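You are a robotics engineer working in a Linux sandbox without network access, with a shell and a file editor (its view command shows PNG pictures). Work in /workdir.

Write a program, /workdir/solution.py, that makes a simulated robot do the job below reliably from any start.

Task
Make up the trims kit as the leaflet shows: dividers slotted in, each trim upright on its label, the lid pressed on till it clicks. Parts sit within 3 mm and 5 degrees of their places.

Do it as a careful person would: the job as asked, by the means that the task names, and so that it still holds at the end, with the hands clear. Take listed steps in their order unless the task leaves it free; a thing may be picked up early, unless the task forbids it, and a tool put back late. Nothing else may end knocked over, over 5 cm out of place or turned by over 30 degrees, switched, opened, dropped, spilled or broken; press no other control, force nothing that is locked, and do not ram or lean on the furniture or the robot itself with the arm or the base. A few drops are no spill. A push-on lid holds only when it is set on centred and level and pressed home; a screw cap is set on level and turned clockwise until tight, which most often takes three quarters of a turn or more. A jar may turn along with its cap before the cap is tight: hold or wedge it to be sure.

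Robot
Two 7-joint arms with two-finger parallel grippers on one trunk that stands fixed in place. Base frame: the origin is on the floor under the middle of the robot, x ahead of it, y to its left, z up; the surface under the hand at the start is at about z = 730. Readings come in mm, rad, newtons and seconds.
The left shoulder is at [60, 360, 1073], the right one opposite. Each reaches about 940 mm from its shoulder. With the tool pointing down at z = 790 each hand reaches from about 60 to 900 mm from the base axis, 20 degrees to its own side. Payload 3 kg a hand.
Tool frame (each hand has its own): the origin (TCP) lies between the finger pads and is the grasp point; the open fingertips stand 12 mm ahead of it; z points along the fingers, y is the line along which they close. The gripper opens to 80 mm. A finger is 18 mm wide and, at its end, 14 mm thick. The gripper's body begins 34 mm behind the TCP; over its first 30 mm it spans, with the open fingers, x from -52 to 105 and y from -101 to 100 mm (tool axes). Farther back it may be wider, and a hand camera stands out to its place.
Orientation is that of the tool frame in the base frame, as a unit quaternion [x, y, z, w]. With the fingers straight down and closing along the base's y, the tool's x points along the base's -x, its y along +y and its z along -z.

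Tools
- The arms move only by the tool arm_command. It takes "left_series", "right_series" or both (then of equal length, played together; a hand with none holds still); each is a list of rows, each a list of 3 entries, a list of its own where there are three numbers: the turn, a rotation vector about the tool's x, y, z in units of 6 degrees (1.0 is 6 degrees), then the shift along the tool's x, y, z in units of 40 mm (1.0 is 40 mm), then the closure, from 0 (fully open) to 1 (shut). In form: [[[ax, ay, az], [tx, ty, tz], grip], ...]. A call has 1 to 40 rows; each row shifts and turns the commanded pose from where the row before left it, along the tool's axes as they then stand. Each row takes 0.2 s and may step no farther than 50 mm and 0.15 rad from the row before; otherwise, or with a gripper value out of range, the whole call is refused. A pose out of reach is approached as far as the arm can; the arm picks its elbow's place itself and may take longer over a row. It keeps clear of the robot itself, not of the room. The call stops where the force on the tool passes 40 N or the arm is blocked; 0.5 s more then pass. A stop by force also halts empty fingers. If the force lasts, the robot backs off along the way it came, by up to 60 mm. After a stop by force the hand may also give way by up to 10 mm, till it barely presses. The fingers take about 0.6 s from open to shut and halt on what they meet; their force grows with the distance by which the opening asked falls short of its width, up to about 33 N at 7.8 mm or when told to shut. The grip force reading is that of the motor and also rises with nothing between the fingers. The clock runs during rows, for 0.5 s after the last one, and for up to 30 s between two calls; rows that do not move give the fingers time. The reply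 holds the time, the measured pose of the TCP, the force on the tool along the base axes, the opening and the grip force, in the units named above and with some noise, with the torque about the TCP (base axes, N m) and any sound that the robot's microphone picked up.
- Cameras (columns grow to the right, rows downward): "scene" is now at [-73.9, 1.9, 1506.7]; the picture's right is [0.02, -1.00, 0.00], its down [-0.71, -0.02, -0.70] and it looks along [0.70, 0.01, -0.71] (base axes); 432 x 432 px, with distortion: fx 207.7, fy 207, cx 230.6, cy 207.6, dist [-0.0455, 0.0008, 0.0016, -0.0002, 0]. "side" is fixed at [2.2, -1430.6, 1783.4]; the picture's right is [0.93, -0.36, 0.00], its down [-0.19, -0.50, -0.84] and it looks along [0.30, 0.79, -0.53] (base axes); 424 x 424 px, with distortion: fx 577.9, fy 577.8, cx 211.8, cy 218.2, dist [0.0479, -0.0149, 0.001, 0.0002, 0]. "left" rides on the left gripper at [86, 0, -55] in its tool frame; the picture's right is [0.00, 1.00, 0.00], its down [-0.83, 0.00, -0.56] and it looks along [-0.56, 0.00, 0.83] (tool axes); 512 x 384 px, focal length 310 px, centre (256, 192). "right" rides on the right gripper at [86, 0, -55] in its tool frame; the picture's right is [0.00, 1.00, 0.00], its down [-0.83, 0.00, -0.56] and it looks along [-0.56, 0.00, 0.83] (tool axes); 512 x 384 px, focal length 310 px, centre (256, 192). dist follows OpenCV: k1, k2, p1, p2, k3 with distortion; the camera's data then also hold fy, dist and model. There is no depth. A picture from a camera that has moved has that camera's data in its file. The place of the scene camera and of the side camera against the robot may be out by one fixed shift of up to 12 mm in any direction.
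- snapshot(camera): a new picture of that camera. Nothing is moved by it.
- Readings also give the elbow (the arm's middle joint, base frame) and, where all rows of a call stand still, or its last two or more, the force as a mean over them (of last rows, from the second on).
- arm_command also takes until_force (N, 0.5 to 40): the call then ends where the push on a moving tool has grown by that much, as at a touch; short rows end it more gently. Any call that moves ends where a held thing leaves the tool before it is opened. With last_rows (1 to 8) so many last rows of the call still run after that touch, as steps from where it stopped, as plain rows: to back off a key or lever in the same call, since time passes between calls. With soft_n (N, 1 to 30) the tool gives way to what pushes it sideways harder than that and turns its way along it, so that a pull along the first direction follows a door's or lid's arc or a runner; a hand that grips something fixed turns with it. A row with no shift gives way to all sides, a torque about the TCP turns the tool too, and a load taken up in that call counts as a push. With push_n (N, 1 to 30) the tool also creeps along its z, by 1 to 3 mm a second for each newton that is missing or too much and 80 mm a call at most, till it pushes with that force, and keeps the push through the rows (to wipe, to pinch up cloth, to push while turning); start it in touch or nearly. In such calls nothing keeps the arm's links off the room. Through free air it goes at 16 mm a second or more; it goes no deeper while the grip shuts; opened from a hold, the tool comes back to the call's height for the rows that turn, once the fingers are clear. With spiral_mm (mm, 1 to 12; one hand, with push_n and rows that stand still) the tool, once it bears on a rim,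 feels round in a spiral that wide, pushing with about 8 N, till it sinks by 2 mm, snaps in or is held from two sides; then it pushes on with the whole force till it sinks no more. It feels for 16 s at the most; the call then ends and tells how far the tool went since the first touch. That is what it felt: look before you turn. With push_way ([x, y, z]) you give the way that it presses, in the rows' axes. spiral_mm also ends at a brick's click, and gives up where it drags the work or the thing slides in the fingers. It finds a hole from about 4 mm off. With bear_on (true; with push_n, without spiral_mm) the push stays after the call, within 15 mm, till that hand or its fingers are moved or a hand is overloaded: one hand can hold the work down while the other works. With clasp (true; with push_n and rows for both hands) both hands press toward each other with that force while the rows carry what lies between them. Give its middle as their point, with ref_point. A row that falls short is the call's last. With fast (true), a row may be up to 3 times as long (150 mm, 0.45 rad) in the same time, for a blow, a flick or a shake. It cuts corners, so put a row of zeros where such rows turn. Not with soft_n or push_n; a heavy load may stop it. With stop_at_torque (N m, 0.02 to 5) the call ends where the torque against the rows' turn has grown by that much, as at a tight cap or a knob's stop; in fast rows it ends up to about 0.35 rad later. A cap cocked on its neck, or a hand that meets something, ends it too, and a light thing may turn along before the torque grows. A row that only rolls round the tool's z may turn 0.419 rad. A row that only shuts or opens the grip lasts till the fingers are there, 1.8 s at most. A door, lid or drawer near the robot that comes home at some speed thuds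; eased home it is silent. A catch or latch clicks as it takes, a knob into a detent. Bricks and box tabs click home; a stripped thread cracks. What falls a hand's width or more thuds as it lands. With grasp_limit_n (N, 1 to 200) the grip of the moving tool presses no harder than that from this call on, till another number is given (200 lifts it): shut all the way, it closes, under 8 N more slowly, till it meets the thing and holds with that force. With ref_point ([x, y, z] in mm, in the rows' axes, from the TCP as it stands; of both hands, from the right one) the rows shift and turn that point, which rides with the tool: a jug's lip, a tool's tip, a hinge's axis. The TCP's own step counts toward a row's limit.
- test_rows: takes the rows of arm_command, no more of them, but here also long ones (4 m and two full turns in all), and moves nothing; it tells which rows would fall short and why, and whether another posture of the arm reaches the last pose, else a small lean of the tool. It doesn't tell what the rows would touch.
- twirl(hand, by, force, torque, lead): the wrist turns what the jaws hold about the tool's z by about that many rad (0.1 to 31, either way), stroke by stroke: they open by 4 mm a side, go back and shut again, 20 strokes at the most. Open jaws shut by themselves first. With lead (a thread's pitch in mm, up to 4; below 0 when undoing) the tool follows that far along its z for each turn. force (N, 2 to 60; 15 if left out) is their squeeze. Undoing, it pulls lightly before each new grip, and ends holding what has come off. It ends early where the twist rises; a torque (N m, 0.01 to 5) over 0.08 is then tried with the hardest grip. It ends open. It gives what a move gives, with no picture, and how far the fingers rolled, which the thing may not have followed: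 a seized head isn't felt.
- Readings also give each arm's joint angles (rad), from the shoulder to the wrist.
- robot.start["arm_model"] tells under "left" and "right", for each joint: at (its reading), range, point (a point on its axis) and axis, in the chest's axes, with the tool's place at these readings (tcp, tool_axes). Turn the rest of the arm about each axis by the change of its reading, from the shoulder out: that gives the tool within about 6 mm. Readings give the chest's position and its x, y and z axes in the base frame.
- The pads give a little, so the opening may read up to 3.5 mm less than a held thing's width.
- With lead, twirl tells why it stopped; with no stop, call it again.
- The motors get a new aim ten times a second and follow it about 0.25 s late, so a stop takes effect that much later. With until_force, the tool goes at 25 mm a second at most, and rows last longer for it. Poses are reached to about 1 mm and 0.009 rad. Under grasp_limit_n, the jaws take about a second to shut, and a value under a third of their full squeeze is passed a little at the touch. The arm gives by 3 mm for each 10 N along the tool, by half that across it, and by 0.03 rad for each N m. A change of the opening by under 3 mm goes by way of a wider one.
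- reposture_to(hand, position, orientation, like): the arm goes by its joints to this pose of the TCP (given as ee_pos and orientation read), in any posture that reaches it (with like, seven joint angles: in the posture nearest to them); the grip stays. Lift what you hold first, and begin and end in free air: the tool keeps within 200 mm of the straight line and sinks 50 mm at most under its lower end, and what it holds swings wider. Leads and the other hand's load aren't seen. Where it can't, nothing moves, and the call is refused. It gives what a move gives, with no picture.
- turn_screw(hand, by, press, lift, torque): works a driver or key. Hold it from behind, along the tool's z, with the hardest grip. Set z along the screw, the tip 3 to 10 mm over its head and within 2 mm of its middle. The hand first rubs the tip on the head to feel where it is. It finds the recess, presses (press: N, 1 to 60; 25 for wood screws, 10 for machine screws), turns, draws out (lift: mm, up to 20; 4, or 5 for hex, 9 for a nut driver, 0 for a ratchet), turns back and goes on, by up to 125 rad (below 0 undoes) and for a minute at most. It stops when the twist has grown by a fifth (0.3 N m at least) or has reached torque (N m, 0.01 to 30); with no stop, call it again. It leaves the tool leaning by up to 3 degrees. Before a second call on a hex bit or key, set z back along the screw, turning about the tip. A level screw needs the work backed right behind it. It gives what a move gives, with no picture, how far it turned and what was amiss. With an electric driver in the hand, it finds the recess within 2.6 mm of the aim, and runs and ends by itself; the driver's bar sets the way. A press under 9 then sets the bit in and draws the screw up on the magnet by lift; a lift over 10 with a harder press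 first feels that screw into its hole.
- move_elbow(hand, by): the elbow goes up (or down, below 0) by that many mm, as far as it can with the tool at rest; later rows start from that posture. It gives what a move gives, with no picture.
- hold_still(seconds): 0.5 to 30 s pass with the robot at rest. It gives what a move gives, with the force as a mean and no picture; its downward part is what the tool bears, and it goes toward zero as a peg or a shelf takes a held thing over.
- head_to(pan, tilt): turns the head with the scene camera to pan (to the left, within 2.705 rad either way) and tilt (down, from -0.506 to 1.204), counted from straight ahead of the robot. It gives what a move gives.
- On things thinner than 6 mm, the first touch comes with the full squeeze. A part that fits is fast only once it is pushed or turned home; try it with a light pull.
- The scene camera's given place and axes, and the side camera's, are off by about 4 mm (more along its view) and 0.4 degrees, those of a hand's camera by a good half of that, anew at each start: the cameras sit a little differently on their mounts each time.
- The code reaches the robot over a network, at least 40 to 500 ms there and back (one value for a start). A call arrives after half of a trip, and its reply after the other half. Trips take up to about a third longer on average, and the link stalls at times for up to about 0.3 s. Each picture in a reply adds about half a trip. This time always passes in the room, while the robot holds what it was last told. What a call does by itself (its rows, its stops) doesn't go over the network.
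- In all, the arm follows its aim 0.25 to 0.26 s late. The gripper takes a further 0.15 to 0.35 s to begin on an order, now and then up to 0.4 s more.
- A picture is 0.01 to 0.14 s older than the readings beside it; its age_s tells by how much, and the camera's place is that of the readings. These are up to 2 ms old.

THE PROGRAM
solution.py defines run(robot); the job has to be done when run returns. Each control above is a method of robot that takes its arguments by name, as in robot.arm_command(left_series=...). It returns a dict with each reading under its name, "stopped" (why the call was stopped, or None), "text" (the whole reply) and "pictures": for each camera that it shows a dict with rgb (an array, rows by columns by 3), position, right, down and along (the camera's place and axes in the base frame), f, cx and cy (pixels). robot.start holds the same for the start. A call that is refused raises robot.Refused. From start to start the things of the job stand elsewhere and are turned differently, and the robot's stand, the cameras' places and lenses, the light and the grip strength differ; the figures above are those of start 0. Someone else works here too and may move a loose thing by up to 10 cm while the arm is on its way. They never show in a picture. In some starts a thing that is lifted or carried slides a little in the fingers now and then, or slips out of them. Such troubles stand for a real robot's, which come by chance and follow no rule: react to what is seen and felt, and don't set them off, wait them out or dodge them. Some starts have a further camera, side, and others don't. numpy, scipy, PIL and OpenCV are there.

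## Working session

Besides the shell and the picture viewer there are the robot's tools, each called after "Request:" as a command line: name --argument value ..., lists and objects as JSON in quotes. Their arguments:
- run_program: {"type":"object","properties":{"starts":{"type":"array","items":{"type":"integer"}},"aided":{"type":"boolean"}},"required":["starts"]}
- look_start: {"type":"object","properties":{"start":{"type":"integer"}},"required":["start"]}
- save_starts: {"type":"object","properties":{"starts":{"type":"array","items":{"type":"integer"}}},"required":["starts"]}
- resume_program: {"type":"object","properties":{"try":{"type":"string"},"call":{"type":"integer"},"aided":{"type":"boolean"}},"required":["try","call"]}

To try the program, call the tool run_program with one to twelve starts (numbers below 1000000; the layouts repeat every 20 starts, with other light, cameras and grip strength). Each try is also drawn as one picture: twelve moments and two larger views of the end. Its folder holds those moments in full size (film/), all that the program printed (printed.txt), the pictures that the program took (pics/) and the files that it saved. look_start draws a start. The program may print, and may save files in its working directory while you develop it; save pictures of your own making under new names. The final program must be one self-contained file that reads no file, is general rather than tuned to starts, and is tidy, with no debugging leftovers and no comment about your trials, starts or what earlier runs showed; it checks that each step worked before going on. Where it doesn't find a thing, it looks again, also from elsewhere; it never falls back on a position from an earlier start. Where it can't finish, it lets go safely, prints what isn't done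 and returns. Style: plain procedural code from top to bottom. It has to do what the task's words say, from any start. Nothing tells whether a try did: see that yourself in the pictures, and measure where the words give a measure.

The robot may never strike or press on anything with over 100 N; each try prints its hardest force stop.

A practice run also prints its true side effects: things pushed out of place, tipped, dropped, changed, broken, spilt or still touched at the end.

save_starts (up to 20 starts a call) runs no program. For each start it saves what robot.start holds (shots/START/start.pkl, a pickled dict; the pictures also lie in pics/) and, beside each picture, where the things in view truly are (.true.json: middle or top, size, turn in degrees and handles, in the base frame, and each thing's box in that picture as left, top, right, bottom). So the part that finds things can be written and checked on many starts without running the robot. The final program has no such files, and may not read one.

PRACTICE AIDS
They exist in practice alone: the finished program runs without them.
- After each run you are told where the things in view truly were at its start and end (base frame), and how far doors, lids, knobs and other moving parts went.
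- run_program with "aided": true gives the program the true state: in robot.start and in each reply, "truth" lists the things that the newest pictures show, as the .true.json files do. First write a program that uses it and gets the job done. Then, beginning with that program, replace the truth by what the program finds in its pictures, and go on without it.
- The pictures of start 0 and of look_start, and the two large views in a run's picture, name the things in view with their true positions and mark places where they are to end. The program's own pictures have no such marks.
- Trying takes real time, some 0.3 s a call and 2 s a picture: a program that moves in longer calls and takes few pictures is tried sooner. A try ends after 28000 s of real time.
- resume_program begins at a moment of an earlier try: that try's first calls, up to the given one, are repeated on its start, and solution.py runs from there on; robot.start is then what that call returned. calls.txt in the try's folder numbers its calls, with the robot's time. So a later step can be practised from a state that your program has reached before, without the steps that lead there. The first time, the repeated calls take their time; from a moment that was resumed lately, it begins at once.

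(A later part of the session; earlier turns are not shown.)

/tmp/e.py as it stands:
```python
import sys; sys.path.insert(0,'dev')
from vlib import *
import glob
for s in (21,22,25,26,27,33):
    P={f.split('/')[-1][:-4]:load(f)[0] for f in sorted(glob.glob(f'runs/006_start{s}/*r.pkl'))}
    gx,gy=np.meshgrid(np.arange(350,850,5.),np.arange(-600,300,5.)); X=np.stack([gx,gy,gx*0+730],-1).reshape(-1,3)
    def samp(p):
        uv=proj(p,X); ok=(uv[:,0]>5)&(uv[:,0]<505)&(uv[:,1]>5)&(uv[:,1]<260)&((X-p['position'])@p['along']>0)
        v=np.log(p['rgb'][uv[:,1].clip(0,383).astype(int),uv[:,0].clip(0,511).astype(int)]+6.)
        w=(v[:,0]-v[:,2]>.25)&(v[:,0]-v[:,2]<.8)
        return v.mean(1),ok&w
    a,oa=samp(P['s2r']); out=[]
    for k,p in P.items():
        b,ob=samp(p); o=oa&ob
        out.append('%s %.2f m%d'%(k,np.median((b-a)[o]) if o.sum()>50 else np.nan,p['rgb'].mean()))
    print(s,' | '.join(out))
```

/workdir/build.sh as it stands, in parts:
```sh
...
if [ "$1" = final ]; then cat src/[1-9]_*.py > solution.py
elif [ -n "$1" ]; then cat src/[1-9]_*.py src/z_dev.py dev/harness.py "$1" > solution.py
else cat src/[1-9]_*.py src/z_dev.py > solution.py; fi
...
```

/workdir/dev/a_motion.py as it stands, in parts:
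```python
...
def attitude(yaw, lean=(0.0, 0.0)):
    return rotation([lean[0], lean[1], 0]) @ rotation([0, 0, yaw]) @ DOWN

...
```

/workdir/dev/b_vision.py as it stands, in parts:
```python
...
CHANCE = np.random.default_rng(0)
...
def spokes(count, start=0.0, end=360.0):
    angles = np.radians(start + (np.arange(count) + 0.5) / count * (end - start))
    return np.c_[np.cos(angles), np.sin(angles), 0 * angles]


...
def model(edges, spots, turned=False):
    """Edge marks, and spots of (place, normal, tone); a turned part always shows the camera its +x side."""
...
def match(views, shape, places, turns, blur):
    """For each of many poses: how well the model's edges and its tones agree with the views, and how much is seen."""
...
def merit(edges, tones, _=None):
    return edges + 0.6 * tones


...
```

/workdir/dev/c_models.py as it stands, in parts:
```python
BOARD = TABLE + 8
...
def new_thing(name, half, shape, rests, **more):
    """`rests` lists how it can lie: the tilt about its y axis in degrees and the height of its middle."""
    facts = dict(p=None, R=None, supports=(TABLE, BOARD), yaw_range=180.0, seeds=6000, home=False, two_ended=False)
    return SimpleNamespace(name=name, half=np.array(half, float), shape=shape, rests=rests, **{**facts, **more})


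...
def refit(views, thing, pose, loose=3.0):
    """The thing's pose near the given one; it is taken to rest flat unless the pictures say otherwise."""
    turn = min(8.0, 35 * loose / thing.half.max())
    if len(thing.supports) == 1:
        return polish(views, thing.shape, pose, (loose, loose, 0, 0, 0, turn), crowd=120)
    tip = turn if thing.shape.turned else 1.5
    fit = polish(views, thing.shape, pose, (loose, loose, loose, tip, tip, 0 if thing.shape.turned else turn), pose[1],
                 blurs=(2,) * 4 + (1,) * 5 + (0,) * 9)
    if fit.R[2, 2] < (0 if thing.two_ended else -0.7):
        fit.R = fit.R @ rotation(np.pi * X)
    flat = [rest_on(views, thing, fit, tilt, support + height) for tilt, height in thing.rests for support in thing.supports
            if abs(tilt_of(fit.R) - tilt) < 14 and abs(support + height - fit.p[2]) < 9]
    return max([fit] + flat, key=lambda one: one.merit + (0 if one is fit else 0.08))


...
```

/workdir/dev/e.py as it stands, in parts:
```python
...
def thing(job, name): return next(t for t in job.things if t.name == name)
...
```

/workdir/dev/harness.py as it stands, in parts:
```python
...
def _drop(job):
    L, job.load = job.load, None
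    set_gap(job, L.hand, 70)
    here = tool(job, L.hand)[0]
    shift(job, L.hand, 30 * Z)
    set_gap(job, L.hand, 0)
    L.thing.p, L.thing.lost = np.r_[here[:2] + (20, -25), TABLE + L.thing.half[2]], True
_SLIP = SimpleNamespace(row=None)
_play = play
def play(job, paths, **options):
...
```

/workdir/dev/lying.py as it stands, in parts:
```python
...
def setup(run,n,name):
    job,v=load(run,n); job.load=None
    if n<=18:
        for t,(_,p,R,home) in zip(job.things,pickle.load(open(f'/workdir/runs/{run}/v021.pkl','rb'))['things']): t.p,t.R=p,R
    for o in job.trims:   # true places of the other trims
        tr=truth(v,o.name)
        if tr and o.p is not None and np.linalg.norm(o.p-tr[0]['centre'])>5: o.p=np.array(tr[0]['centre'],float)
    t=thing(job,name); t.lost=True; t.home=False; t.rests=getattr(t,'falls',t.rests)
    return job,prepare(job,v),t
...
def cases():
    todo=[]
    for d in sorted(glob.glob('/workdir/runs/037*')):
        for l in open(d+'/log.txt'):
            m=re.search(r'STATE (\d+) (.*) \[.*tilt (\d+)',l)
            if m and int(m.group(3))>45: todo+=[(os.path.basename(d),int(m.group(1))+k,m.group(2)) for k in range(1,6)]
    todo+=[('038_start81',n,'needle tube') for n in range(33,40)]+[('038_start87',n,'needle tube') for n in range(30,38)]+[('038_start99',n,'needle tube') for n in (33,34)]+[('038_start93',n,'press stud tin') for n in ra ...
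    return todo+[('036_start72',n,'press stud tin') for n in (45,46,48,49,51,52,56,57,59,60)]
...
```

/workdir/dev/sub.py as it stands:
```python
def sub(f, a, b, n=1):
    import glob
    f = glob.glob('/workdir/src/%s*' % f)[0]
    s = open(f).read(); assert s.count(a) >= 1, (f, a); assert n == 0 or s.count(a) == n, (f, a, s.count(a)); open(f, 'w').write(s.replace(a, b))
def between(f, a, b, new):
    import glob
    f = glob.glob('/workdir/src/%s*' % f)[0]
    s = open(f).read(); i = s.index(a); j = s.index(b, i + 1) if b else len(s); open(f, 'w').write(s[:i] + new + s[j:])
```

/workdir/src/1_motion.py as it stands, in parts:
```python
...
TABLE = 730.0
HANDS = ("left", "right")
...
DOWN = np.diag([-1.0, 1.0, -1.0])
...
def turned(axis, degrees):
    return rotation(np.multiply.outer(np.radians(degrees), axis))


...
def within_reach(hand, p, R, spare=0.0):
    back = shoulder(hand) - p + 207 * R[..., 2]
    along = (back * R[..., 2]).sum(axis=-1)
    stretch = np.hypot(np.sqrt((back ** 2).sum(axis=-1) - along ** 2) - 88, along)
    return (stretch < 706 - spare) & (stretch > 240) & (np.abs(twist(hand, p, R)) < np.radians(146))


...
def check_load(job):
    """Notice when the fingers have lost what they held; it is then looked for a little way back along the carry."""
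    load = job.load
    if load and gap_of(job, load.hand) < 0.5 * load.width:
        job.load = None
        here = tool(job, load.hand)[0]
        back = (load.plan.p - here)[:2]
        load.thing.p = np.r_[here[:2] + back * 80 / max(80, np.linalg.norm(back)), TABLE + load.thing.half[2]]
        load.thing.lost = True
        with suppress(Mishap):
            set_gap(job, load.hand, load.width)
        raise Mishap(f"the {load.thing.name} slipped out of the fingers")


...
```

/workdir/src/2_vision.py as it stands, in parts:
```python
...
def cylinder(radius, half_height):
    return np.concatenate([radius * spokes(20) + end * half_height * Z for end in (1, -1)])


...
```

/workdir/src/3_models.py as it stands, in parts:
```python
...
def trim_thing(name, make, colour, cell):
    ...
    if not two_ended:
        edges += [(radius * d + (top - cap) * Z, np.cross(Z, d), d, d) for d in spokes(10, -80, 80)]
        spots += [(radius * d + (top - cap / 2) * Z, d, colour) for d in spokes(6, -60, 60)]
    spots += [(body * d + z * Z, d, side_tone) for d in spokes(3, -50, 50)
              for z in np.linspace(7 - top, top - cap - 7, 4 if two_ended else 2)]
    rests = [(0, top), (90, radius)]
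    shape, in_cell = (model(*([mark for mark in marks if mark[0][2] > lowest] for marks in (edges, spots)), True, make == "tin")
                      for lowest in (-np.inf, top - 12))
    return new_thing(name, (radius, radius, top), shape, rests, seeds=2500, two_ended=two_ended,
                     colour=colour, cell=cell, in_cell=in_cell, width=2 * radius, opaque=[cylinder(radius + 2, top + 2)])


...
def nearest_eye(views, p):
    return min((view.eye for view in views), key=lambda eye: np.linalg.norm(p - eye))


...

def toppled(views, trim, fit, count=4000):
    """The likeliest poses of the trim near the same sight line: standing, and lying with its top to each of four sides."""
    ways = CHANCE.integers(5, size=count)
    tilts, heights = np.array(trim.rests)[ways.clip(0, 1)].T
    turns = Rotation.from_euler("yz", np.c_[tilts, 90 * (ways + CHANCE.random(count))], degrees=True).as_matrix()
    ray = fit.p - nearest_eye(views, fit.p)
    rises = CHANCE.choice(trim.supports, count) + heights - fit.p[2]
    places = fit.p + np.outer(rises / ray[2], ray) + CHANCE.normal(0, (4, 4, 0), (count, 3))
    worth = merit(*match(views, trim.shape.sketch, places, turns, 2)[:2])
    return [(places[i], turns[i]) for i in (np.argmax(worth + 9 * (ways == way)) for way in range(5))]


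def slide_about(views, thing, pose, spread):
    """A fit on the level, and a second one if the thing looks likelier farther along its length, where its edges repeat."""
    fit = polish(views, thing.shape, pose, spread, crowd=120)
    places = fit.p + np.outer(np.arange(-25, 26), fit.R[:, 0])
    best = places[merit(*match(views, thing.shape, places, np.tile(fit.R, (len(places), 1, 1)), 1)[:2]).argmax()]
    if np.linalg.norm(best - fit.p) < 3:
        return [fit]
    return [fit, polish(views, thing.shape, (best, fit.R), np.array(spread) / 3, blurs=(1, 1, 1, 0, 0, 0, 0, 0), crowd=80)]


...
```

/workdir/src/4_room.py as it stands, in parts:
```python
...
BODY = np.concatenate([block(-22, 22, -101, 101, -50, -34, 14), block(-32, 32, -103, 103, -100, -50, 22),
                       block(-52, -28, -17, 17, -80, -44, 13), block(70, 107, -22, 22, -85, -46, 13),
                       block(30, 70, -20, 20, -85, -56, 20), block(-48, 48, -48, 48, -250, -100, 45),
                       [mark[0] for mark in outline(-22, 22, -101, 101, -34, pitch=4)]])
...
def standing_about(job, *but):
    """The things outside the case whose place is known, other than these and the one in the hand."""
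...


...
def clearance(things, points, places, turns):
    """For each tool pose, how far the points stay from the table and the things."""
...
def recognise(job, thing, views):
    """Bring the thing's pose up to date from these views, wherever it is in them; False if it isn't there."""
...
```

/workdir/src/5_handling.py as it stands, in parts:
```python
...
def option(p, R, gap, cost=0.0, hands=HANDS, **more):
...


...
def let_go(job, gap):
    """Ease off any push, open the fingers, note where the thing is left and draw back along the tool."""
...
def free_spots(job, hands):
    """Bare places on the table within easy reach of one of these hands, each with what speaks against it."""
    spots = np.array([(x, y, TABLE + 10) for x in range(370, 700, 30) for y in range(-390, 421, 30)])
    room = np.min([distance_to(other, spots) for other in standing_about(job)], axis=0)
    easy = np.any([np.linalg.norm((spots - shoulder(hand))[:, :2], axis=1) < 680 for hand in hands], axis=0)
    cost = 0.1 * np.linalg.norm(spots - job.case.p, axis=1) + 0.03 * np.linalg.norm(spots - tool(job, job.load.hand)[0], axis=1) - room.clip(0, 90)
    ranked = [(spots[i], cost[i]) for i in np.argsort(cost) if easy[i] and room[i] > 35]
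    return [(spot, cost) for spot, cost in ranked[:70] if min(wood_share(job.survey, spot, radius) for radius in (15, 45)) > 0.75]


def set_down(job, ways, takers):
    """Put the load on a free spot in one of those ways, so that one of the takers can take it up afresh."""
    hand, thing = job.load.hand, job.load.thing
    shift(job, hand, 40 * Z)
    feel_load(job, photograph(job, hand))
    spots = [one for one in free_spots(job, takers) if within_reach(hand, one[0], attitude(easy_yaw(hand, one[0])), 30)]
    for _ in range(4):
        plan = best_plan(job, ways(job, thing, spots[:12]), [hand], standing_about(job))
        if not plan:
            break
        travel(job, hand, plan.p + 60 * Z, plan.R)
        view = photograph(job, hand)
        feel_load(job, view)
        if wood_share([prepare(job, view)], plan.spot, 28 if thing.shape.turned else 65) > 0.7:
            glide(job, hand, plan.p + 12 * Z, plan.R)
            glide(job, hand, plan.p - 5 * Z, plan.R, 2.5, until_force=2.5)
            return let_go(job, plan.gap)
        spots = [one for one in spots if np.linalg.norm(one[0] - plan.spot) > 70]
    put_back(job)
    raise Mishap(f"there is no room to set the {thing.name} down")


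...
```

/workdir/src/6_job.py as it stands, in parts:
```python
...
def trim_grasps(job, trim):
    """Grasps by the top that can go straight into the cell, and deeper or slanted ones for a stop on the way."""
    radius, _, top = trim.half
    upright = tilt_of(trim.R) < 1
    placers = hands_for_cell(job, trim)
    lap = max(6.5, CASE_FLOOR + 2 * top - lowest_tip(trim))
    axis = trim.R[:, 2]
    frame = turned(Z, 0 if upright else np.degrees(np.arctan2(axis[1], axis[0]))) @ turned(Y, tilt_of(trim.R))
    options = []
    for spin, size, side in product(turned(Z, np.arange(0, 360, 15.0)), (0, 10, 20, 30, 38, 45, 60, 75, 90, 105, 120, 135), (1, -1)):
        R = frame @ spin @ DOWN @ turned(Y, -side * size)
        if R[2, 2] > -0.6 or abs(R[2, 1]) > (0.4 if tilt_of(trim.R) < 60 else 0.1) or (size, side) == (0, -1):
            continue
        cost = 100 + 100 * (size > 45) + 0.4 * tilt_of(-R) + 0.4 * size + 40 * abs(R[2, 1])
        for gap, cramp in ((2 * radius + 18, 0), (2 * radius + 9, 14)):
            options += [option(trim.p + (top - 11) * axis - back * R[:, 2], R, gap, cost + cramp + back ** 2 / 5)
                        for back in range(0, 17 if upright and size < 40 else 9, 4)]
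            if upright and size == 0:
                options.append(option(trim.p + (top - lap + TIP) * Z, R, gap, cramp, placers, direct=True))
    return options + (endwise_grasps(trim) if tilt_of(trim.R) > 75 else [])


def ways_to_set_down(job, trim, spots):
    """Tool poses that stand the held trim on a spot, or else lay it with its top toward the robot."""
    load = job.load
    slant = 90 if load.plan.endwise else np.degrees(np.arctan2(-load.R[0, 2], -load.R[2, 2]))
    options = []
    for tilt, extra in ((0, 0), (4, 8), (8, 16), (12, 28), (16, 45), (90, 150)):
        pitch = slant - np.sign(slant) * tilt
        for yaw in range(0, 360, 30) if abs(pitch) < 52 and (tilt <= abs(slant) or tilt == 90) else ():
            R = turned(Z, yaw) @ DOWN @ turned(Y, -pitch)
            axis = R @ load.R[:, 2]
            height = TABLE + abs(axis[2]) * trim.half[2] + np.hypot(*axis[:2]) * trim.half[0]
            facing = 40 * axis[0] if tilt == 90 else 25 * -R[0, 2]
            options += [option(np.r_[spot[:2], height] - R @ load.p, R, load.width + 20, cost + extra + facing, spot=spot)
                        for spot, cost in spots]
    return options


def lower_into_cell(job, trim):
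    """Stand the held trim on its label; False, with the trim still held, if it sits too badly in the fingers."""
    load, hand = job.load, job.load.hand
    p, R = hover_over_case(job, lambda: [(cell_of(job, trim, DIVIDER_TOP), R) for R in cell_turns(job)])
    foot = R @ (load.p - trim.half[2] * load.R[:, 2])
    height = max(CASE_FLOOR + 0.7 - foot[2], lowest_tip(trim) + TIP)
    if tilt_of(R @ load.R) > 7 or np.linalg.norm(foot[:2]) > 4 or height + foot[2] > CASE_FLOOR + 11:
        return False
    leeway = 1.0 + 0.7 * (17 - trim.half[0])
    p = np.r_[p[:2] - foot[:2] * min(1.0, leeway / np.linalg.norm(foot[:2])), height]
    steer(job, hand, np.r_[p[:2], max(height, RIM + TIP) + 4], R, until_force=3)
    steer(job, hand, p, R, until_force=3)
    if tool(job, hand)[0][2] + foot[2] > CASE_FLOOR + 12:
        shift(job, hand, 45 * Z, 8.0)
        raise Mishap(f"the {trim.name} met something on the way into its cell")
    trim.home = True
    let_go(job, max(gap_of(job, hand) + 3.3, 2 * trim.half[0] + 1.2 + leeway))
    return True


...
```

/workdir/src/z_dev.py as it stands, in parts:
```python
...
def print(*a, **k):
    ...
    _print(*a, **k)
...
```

View /workdir/v/m1.png

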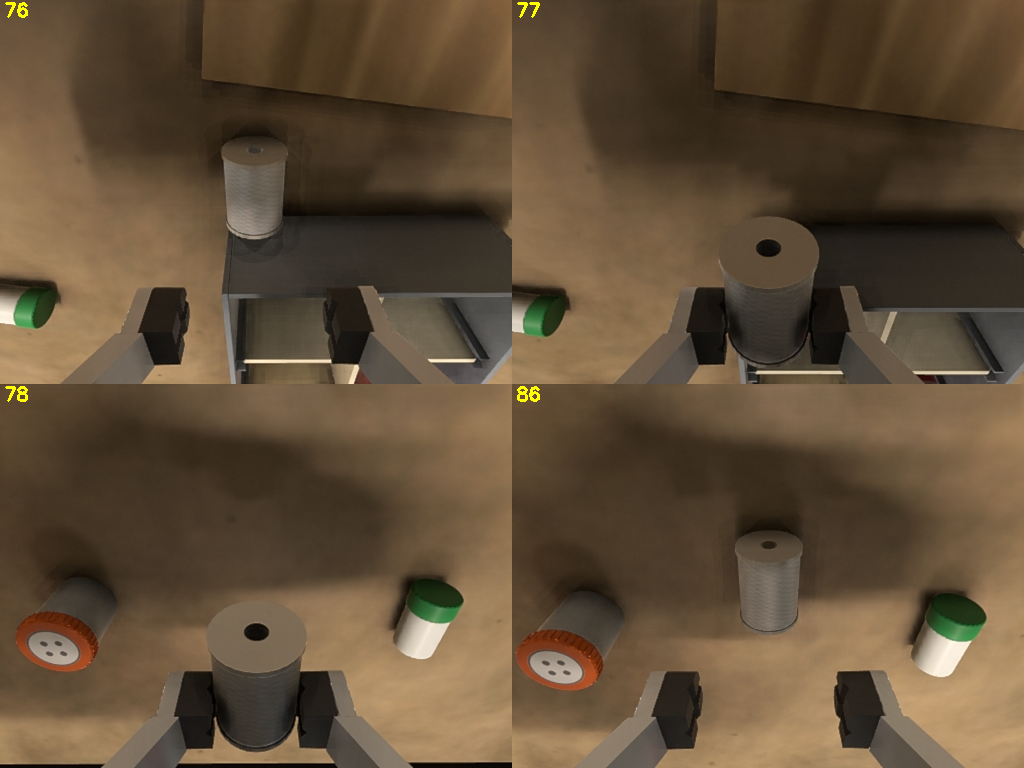

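```bash
cd /workdir; python3 - <<'E'
import sys; sys.path.insert(0,'dev')
from sub import *
sub('3_','''    """`rests` lists how it can lie: the tilt about its y axis in degrees and the height of its middle."""
    facts = dict(p=None, R=None, supports=(TABLE, BOARD), yaw_range=180.0, seeds=6000, two_ended=False,
                 lost=False, home=False, views=[])''','''    """`rests` lists how it can lie: the tilt about its y axis in degrees and the height of its middle."""
    facts = dict(p=None, R=None, supports=(TABLE, BOARD), rests_after_fall=rests, yaw_range=180.0, seeds=6000, two_ended=False,
                 lost=False, home=False, views=[], stops=[])''')
sub('3_','''    return new_thing(name, (radius, radius, top), shape, rests, seeds=2500, two_ended=two_ended,
                     colour=colour, cell=cell, in_cell=in_cell, width=2 * radius, opaque=[cylinder(radius + 2, top + 2)])''',
'''    return new_thing(name, (radius, radius, top), shape, rests, rests_after_fall=rests + [(180, top)] * (not two_ended),
                     seeds=2500, two_ended=two_ended, colour=colour, cell=cell, in_cell=in_cell, width=2 * radius,
                     opaque=[cylinder(radius + 2, top + 2)])''')
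between('3_','def toppled','def slide_about','''def toppled(views, trim, fit, count=4000):
    """The likeliest poses of the trim near the same sight line: on end, and lying with its top to each of four sides."""
    rests = [(*rest, heading) for rest in trim.rests for heading in range(0, 360, 90 if rest[0] == 90 else 360)]
    picks = CHANCE.integers(len(rests), size=count)
    tilts, heights, headings = np.array(rests)[picks].T
    turns = Rotation.from_euler("yz", np.c_[tilts, headings + 90 * CHANCE.random(count)], degrees=True).as_matrix()
    ray = fit.p - nearest_eye(views, fit.p)
    rises = CHANCE.choice(trim.supports, count) + heights - fit.p[2]
    places = fit.p + np.outer(rises / ray[2], ray) + CHANCE.normal(0, (4, 4, 0), (count, 3))
    worth = merit(*match(views, trim.shape.sketch, places, turns, 2)[:2])
    return [(places[i], turns[i]) for i in (np.argmax(worth + 9 * (picks == pick)) for pick in range(len(rests)))]


''')
sub('3_','if fit.R[2, 2] < (0 if thing.two_ended else -0.7):','if thing.two_ended and fit.R[2, 2] < 0:')
sub('1_','''        load.thing.lost = True
''','''        load.thing.lost, load.thing.rests = True, load.thing.rests_after_fall
''')
sub('5_','''    ranked = [(spots[i]''','''    cost += sum(40 * (np.linalg.norm(spots - stop, axis=1) < 50) for stop in job.load.thing.stops)
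    ranked = [(spots[i]''')
sub('5_','''            return let_go(job, plan.gap)
        spots''','''            thing.stops.append(plan.spot)
            return let_go(job, plan.gap)
        spots''')
between('6_','def ways_to_set_down','def lower_into_cell','''def room_to_raise(job, places, axis):
    """For each place, whether a hand can lean in from the top end of a trim that lies there along that axis."""
    R = attitude(np.arctan2(axis[1], axis[0])) @ turned(Y, 45)
    places = places - 16 * R[:, 2]
    return (np.any([within_reach(hand, places, R, 10) for hand in HANDS], axis=0)
            & (clearance(standing_about(job), BODY, places, np.tile(R, (len(places), 1, 1))) > 10))


def ways_to_set_down(job, trim, spots):
    """Tool poses that stand the held trim on a spot, or else lay it so that the next grasp can."""
    load = job.load
    slant = 90 if load.plan.endwise else np.degrees(np.arctan2(-load.R[0, 2], -load.R[2, 2]))
    places, options = np.reshape([spot for spot, _ in spots], (-1, 3)), []
    for tilt, extra in ((0, 0), (4, 8), (8, 16), (12, 28), (16, 45), (90, 150), (100, 170), (110, 200)):
        pitch = slant - np.sign(slant) * tilt
        for yaw in range(0, 360, 30) if abs(pitch) < 52 and (tilt <= abs(slant) or tilt == 90) else ():
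            R = turned(Z, yaw) @ DOWN @ turned(Y, -pitch)
            axis = R @ load.R[:, 2]
            height = TABLE + abs(axis[2]) * trim.half[2] + np.hypot(*axis[:2]) * trim.half[0]
            awkward = 40 * axis[0] + 120 * ~room_to_raise(job, places, axis) if tilt >= 90 else [25 * -R[0, 2]] * len(spots)
            options += [option(np.r_[spot[:2], height] - R @ load.p, R, load.width + 20, cost + extra + more, spot=spot)
                        for (spot, cost), more in zip(spots, awkward)]
    return options


''')
sub('6_','''            options += [option(trim.p + (top - 11) * axis - back * R[:, 2], R, gap, cost + cramp + back ** 2 / 5)
                        for back in range(0, 17 if upright and size < 40 else 9, 4)]''','''            options += [option(trim.p + (top - 11) * (size <= 90) * axis - back * R[:, 2], R, gap, cost + cramp + back ** 2 / 5)
                        for back in range(8 * (size > 90), 17 if upright and size < 40 else 9, 4)]''')
s=open('dev/harness.py').read()
s=s.replace("TABLE + L.thing.half[2]], True\n","TABLE + L.thing.half[2]], True\n    L.thing.rests = L.thing.rests_after_fall\n")
open('dev/harness.py','w').write(s)
s=open('dev/lying.py').read()
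s=s.replace("t.rests=getattr(t,'falls',t.rests)","t.rests=t.rests_after_fall")
open('dev/lying.py','w').write(s)
E
time python3 dev/lying.py tube,tin,pot v
```

```text
needle tube {'ok': 26, 'absent': 4, 'miss': 2}
orange button pot {'ok': 19, 'miss': 1}
press stud tin {'ok': 23, 'miss': 3, 'absent': 9}
037_start10 21 press stud tin ok dist 300 [-0.6 -0.2  0. ] tilt 90 head 117 e0.68 t0.59 s0.87
037_start10 22 press stud tin ok dist 318 [0.9 0.3 0. ] tilt 90 head -63 e0.42 t0.51 s0.67
037_start10 23 press stud tin ok dist 306 [-0.3  0.5  0. ] tilt 90 head 117 e0.72 t0.32 s0.73
037_start10 24 press stud tin ok dist 206 [ 0.7 -0.8  0. ] tilt 90 head 120 e0.55 t0.59 s0.85
037_start10 25 press stud tin ok dist 204 [ 0.1 -0.4  0. ] tilt 90 head 117 e0.71 t0.40 s0.59
037_start10 28 orange button pot ok dist 309 [ 0.9 -0.8  0. ] tilt 90 head 119 e0.77 t0.45 s0.85
037_start10 29 orange button pot ok dist 310 [0.6 0.  0. ] tilt 90 head 119 e0.92 t0.45 s0.61
037_start10 30 orange button pot ok dist 330 [ 0.1 -0.2  0. ] tilt 90 head 119 e0.86 t0.46 s0.63
037_start10 31 orange button pot ok dist 205 [ 0.9 -0.1  0. ] tilt 90 head 118 e0.81 t0.38 s0.84
037_start10 32 orange button pot ok dist 205 [ 0.5 -0.6  0. ] tilt 90 head 120 e0.78 t0.46 s0.67
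037_start10 49 needle tube ok dist 337 [ 0.7 -0.7  0. ] tilt 90 head -174 e0.76 t0.54 s0.68
037_start10 50 needle tube ok dist 310 [ 0.6 -0.4  0. ] tilt 90 head -176 e0.93 t0.60 s0.83
037_start10 51 needle tube ok dist 333 [-0.   0.2  0. ] tilt 90 head -177 e0.72 t0.58 s0.83
037_start10 52 needle tube ok dist 204 [ 0.5 -0.8  0. ] tilt 90 head -176 e0.82 t0.58 s0.82
037_start10 53 needle tube ok dist 205 [ 0.3 -0.8  0. ] tilt 90 head -176 e0.87 t0.63 s0.83
037_start11 28 orange button pot ok dist 318 [ 0.1 -0.4  0. ] tilt 90 head -112 e0.81 t0.48 s0.85
037_start11 29 orange button pot ok dist 297 [-0.1  0.   0. ] tilt 90 head -115 e0.80 t0.54 s0.61
037_start11 30 orange button pot ok dist 306 [ 0.4 -0.1  0. ] tilt 90 head -112 e0.76 t0.48 s0.67
037_start11 31 orange button pot ok dist 201 [ 0.3 -0.2  0. ] tilt 90 head -113 e0.80 t0.50 s0.84
037_start11 32 orange button pot ok dist 200 [0.1 0.3 0. ] tilt 90 head -111 e0.96 t0.50 s0.58
037_start11 52 needle tube miss dist 1291 
037_start8 21 press stud tin miss dist 303 
037_start8 22 press stud tin ok dist 330 [-0.9 -0.9  0. ] tilt 90 head -175 e0.63 t0.54 s0.73
037_start8 23 press stud tin ok dist 320 [ 0.1 -0.7  0. ] tilt 90 head 4 e0.66 t0.61 s0.73
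037_start8 24 press stud tin ok dist 198 [ 0.2 -1.   0. ] tilt 90 head -177 e0.79 t0.57 s0.71
037_start8 25 press stud tin ok dist 199 [-0.6 -0.6  0. ] tilt 90 head 3 e0.74 t0.63 s0.71
037_start8 28 orange button pot ok dist 303 [ 0.1 -0.9  0. ] tilt 90 head 84 e0.80 t0.46 s0.83
037_start8 29 orange button pot ok dist 315 [-0.6 -1.   0. ] tilt 90 head 84 e0.84 t0.51 s0.74
037_start8 30 orange button pot ok dist 301 [-0.8 -1.3  0. ] tilt 90 head 84 e0.78 t0.48 s0.81
037_start8 31 orange button pot ok dist 201 [-0.2 -0.8  0. ] tilt 90 head 83 e0.85 t0.42 s0.62
037_start8 32 orange button pot ok dist 201 [-0.5 -0.6  0. ] tilt 90 head 84 e0.83 t0.44 s0.84
037_start9 21 press stud tin ok dist 311 [-1.1 -0.1  0. ] tilt 90 head -114 e0.54 t0.40 s0.73
037_start9 22 press stud tin miss dist 307 
037_start9 23 press stud tin ok dist 304 [-0.4 -0.5  0. ] tilt 90 head 66 e0.49 t0.35 s0.60
037_start9 24 press stud tin ok dist 201 [-0.3 -0.5  0. ] tilt 90 head -114 e0.56 t0.45 s0.65
037_start9 25 press stud tin ok dist 203 [-0.1  0.2  0. ] tilt 90 head 64 e0.68 t0.39 s0.86
037_start9 28 orange button pot ok dist 319 [ 0.  -0.4  0. ] tilt 90 head 49 e0.75 t0.45 s0.85
037_start9 29 orange button pot ok dist 314 [-0.4 -0.6  0. ] tilt 90 head 48 e0.83 t0.39 s0.74
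037_start9 30 orange button pot miss dist 316 
037_start9 31 orange button pot ok dist 201 [-0.1 -0.9  0. ] tilt 90 head 47 e0.77 t0.38 s0.62
037_start9 32 orange button pot ok dist 201 [ 0.2 -0.8  0. ] tilt 90 head 48 e0.82 t0.40 s0.84
037_start9 43 needle tube ok dist 312 [-0.9  0.8  0. ] tilt 90 head -33 e0.79 t0.58 s0.83
037_start9 44 needle tube ok dist 325 [-0.6  0.   0. ] tilt 90 head -31 e0.67 t0.54 s0.67
037_start9 45 needle tube ok dist 327 [-0.8  0.2  0. ] tilt 90 head -34 e0.61 t0.43 s0.72
037_start9 46 needle tube ok dist 203 [-0.4  0.1  0. ] tilt 90 head -32 e0.78 t0.51 s0.81
037_start9 47 needle tube ok dist 202 [-0.6 -0.1  0. ] tilt 90 head -34 e0.78 t0.56 s0.74
038_start81 33 needle tube ok dist 316 [-0.2 -0.2  0.5] tilt 180 head -93 e0.77 t0.32 s0.82
038_start81 34 needle tube ok dist 136 [0.3 0.5 0.5] tilt 180 head -82 e0.81 t0.42 s0.81
038_start81 35 needle tube ok dist 308 [ 0.6 -0.   0.5] tilt 180 head -96 e0.76 t0.33 s0.82
038_start81 36 needle tube ok dist 313 [1.2 0.4 0.5] tilt 180 head 25 e0.86 t0.42 s0.82
038_start81 37 needle tube ok dist 146 [ 0.1 -0.6  0.5] tilt 180 head -95 e0.67 t0.26 s0.74
038_start81 38 needle tube ok dist 306 [-0.   0.   0.5] tilt 180 head -92 e0.81 t0.31 s0.82
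038_start81 39 needle tube ok dist 136 [0.2 0.6 0.5] tilt 180 head -85 e0.79 t0.48 s0.81
038_start87 30 needle tube ok dist 320 [0.4 0.7 0.5] tilt 180 head 79 e0.60 t0.25 s0.82
038_start87 31 needle tube ok dist 148 [0.2 0.  0.5] tilt 180 head -8 e0.64 t0.47 s0.81
038_start87 32 needle tube ok dist 131 [0.7 0.  0.5] tilt 180 head -2 e0.60 t0.59 s0.79
038_start87 33 needle tube ok dist 128 [1.2 0.2 0.5] tilt 180 head -11 e0.58 t0.59 s0.80
038_start87 34 needle tube ok dist 300 [0.2 0.9 0.5] tilt 180 head 75 e0.61 t0.28 s0.82
038_start87 35 needle tube ok dist 126 [0.  0.1 0.5] tilt 180 head 70 e0.64 t0.33 s0.81
038_start87 36 needle tube ok dist 299 [0.1 0.1 0.5] tilt 180 head 98 e0.62 t0.30 s0.82
038_start87 37 needle tube ok dist 145 [-0.3  0.2  0.5] tilt 180 head -171 e0.57 t0.41 s0.81
038_start99 33 needle tube miss dist 303 
038_start99 34 needle tube ok dist 137 [ 0.2 -0.2  0.5] tilt 180 head -176 e0.62 t0.23 s0.79
038_start93 54 press stud tin ok dist 299 [-1.1 -0.2  0. ] tilt 90 head 154 e0.57 t0.44 s0.53
038_start93 55 press stud tin miss dist 145 
038_start93 58 press stud tin ok dist 146 [-0.1 -0.1  0. ] tilt 90 head -0 e0.47 t0.53 s0.58
038_start93 59 press stud tin ok dist 148 [-0.2  0.1  0. ] tilt 90 head -180 e0.65 t0.52 s0.70
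038_start93 60 press stud tin ok dist 145 [-0.   0.1  0. ] tilt 90 head 1 e0.45 t0.52 s0.58
038_start93 61 press stud tin ok dist 147 [-0.3 -0.   0. ] tilt 90 head -179 e0.66 t0.52 s0.70
038_start93 62 press stud tin ok dist 145 [-0.  -0.3 -1.8] tilt 94 head 0 e0.56 t0.53 s0.60
038_start93 63 press stud tin ok dist 146 [-0.2 -0.   0. ] tilt 90 head -177 e0.59 t0.53 s0.70
038_start93 64 press stud tin ok dist 145 [0.3 0.  0. ] tilt 90 head -180 e0.53 t0.46 s0.61
038_start93 65 press stud tin ok dist 146 [0.2 0.2 0. ] tilt 90 head 0 e0.44 t0.52 s0.58
036_start72 45 press stud tin ok dist 288 [-1.  -0.7  0. ] tilt 90 head -102 e0.46 t0.40 s0.70
real	0m38.706s
user	1m12.356s
sys	0m1.323s
```

```bash
cd /workdir; cat dev/crops.py; python3 dev/crops.py tin
```

```text
import sys; sys.path.insert(0,'/workdir/dev')
from lying import *
ims=[]
for run,n,name in cases():
    if sys.argv[1] not in name: continue
    job,v=load(run,n); tr=truth(v,name)
    if not tr: continue
    c=np.array(tr[0]['centre']); u=pixels(v,c); r=int(34*v.focal/np.linalg.norm(c-v.eye))
    if not (np.abs(u-v.centre)<v.centre-10).all(): continue
    im=cv2.resize(cv2.getRectSubPix(v.rgb,(2*r,2*r),tuple(map(float,u))),(250,250),interpolation=cv2.INTER_CUBIC)
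    cv2.putText(im,'%s %d'%(run[9:],n),(4,16),0,0.5,(255,255,0),1); ims.append(im)
sheet(ims,5)
```

View /workdir/v/m1.png

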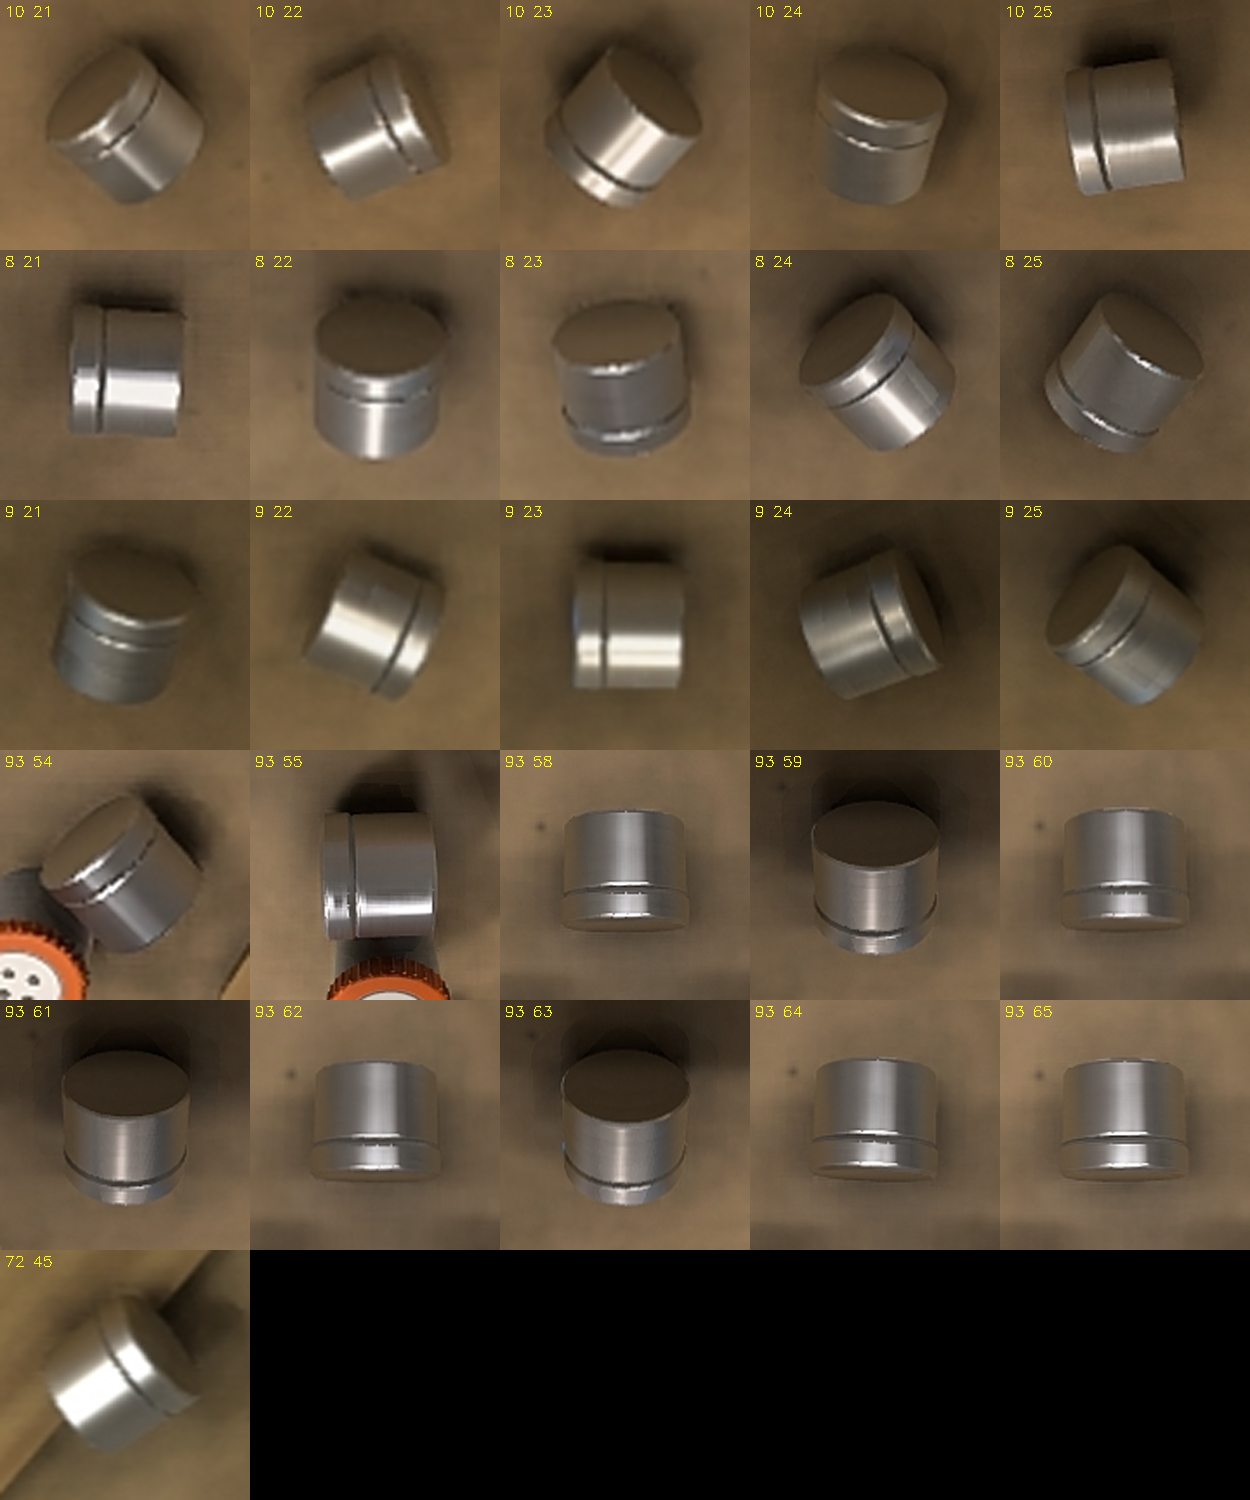

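```bash
cd /workdir; cat > dev/d10.py <<'E'
import sys; sys.path.insert(0,'/workdir/dev')
from lying import *
def one(a):
    run,n,name=a
    job,v,t=setup(run,n,name)
    if not recognise(job,t,[v]): return ''
    out=[]
    for z in np.arange(-9,9.1,1):
        g=model([(16.7*d+z*Z,np.cross(Z,d),d,d) for d in spokes(24,-65,65)],[(X,Z,'grey')],True)
        out.append(match([v],g,t.p[None],t.R[None],0)[0][0])
    return '%s %d head %4.0f '%(run,n,np.degrees(np.arctan2(t.R[1,2],t.R[0,2])))+' '.join('%4.0f'%(100*o) for o in out)
print('\n'.join(x for x in Pool(2).map(one,[c for c in cases() if 'tin' in c[2]]) if x))
E
python3 dev/d10.py
```

```text
037_start10 21 head  117  -22  -22  -21  -20  -19  -19  -20  -20  -20  -19  -17  -13   -3    8   27   18   36    8   -8
037_start10 22 head  -63  -12   12   20   11   15   -7  -18  -23  -25  -26  -26  -27  -25  -26  -27  -28  -28  -26  -25
037_start10 23 head  117  -13  -15  -17  -19  -21  -21  -23  -23  -22  -19  -15  -11    1   42   57   30   44   24   -6
037_start10 24 head  120   -4   -4   -5   -5   -7   -9  -10   -9   -6   -5   -4   -2   -0   17   49   32   42    9   -3
037_start10 25 head  117  -18  -19  -22  -23  -24  -24  -24  -24  -22  -21  -24  -19  -13   -6   51   37   62   13  -10
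037_start8 22 head -175    5   22   10    1    5   -3   -6   -7   -8   -8  -10  -14  -15  -15  -15  -15  -13   -9   -2
037_start8 23 head    4   -2   -2   -2   -3   -4   -6   -6   -5   -5   -3   -1    1    8   23   40   43   21   34   48
037_start8 24 head -177  -10   -4   47   33   60    3   -5  -11  -18  -22  -23  -22  -21  -20  -21  -20  -20  -18  -10
037_start8 25 head    3  -11  -13  -13  -13  -12  -11  -12  -11   -3   -5   -8   -5   -1   18   58   48   49   31   -1
037_start9 21 head   67  -12  -17  -19  -16   -7    0   -2   -6   -7   -7   -4    9   23   -0   -2    7    5    4   12
037_start9 23 head   66  -28  -28  -29  -29  -30  -30  -30  -30  -30  -29  -27  -24  -18    4   24   13   38    3  -18
037_start9 24 head -114  -21   -3   35   17   39  -13  -22  -27  -27  -21  -28  -29  -29  -29  -28  -29  -27  -21  -20
037_start9 25 head   64  -12  -17  -20  -19  -18  -19  -19  -18  -18  -11  -11  -16   -6    5   47   40   43    0   -9
038_start93 54 head  155  -22  -23  -24  -23  -24  -24  -24  -22  -20  -16  -12   -5   20   20   27   21    5   -6   -7
038_start93 55 head  156  -30  -27  -27  -28  -28  -27  -28  -28  -28  -28  -30  -29  -25  -10   19   33   20   17   -4
038_start93 58 head   -0  -17  -10   32   19   59    5  -13  -20  -22  -22  -23  -25  -24  -23  -24  -25  -24  -24  -22
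038_start93 59 head -180  -14  -14  -13  -15  -14  -16  -15  -13  -14  -16  -11   -6    2   48   58   38   61   16   -5
038_start93 60 head    1  -18  -10   31   14   57    5  -14  -19  -21  -21  -21  -21  -22  -21  -21  -21  -22  -22  -22
038_start93 61 head -179  -12  -15  -14  -13  -14  -16  -16  -15  -11  -13  -11   -5    4   62   55   46   68   20   -4
038_start93 62 head    0   -5   18   38   72    8  -12  -19  -23  -24  -24  -22  -23  -23  -25  -24  -21  -23  -23  -21
038_start93 63 head  177   -5  -11  -14  -13  -14  -15  -16  -15  -11  -13   -5   -1    2   48   57   51   54   18   -1
038_start93 64 head -180  -22  -24  -23  -23  -22  -21  -22  -22  -21  -22  -22  -19  -14    3   60   18   39   -7  -16
038_start93 65 head    0  -18  -10   35   18   57    0  -14  -21  -23  -22  -22  -23  -23  -23  -22  -22  -22  -21  -22
036_start72 45 head -102   -7   21   34    2   16  -11  -20  -22  -24  -25  -26  -26  -25  -25  -25  -24  -23  -23  -21
```

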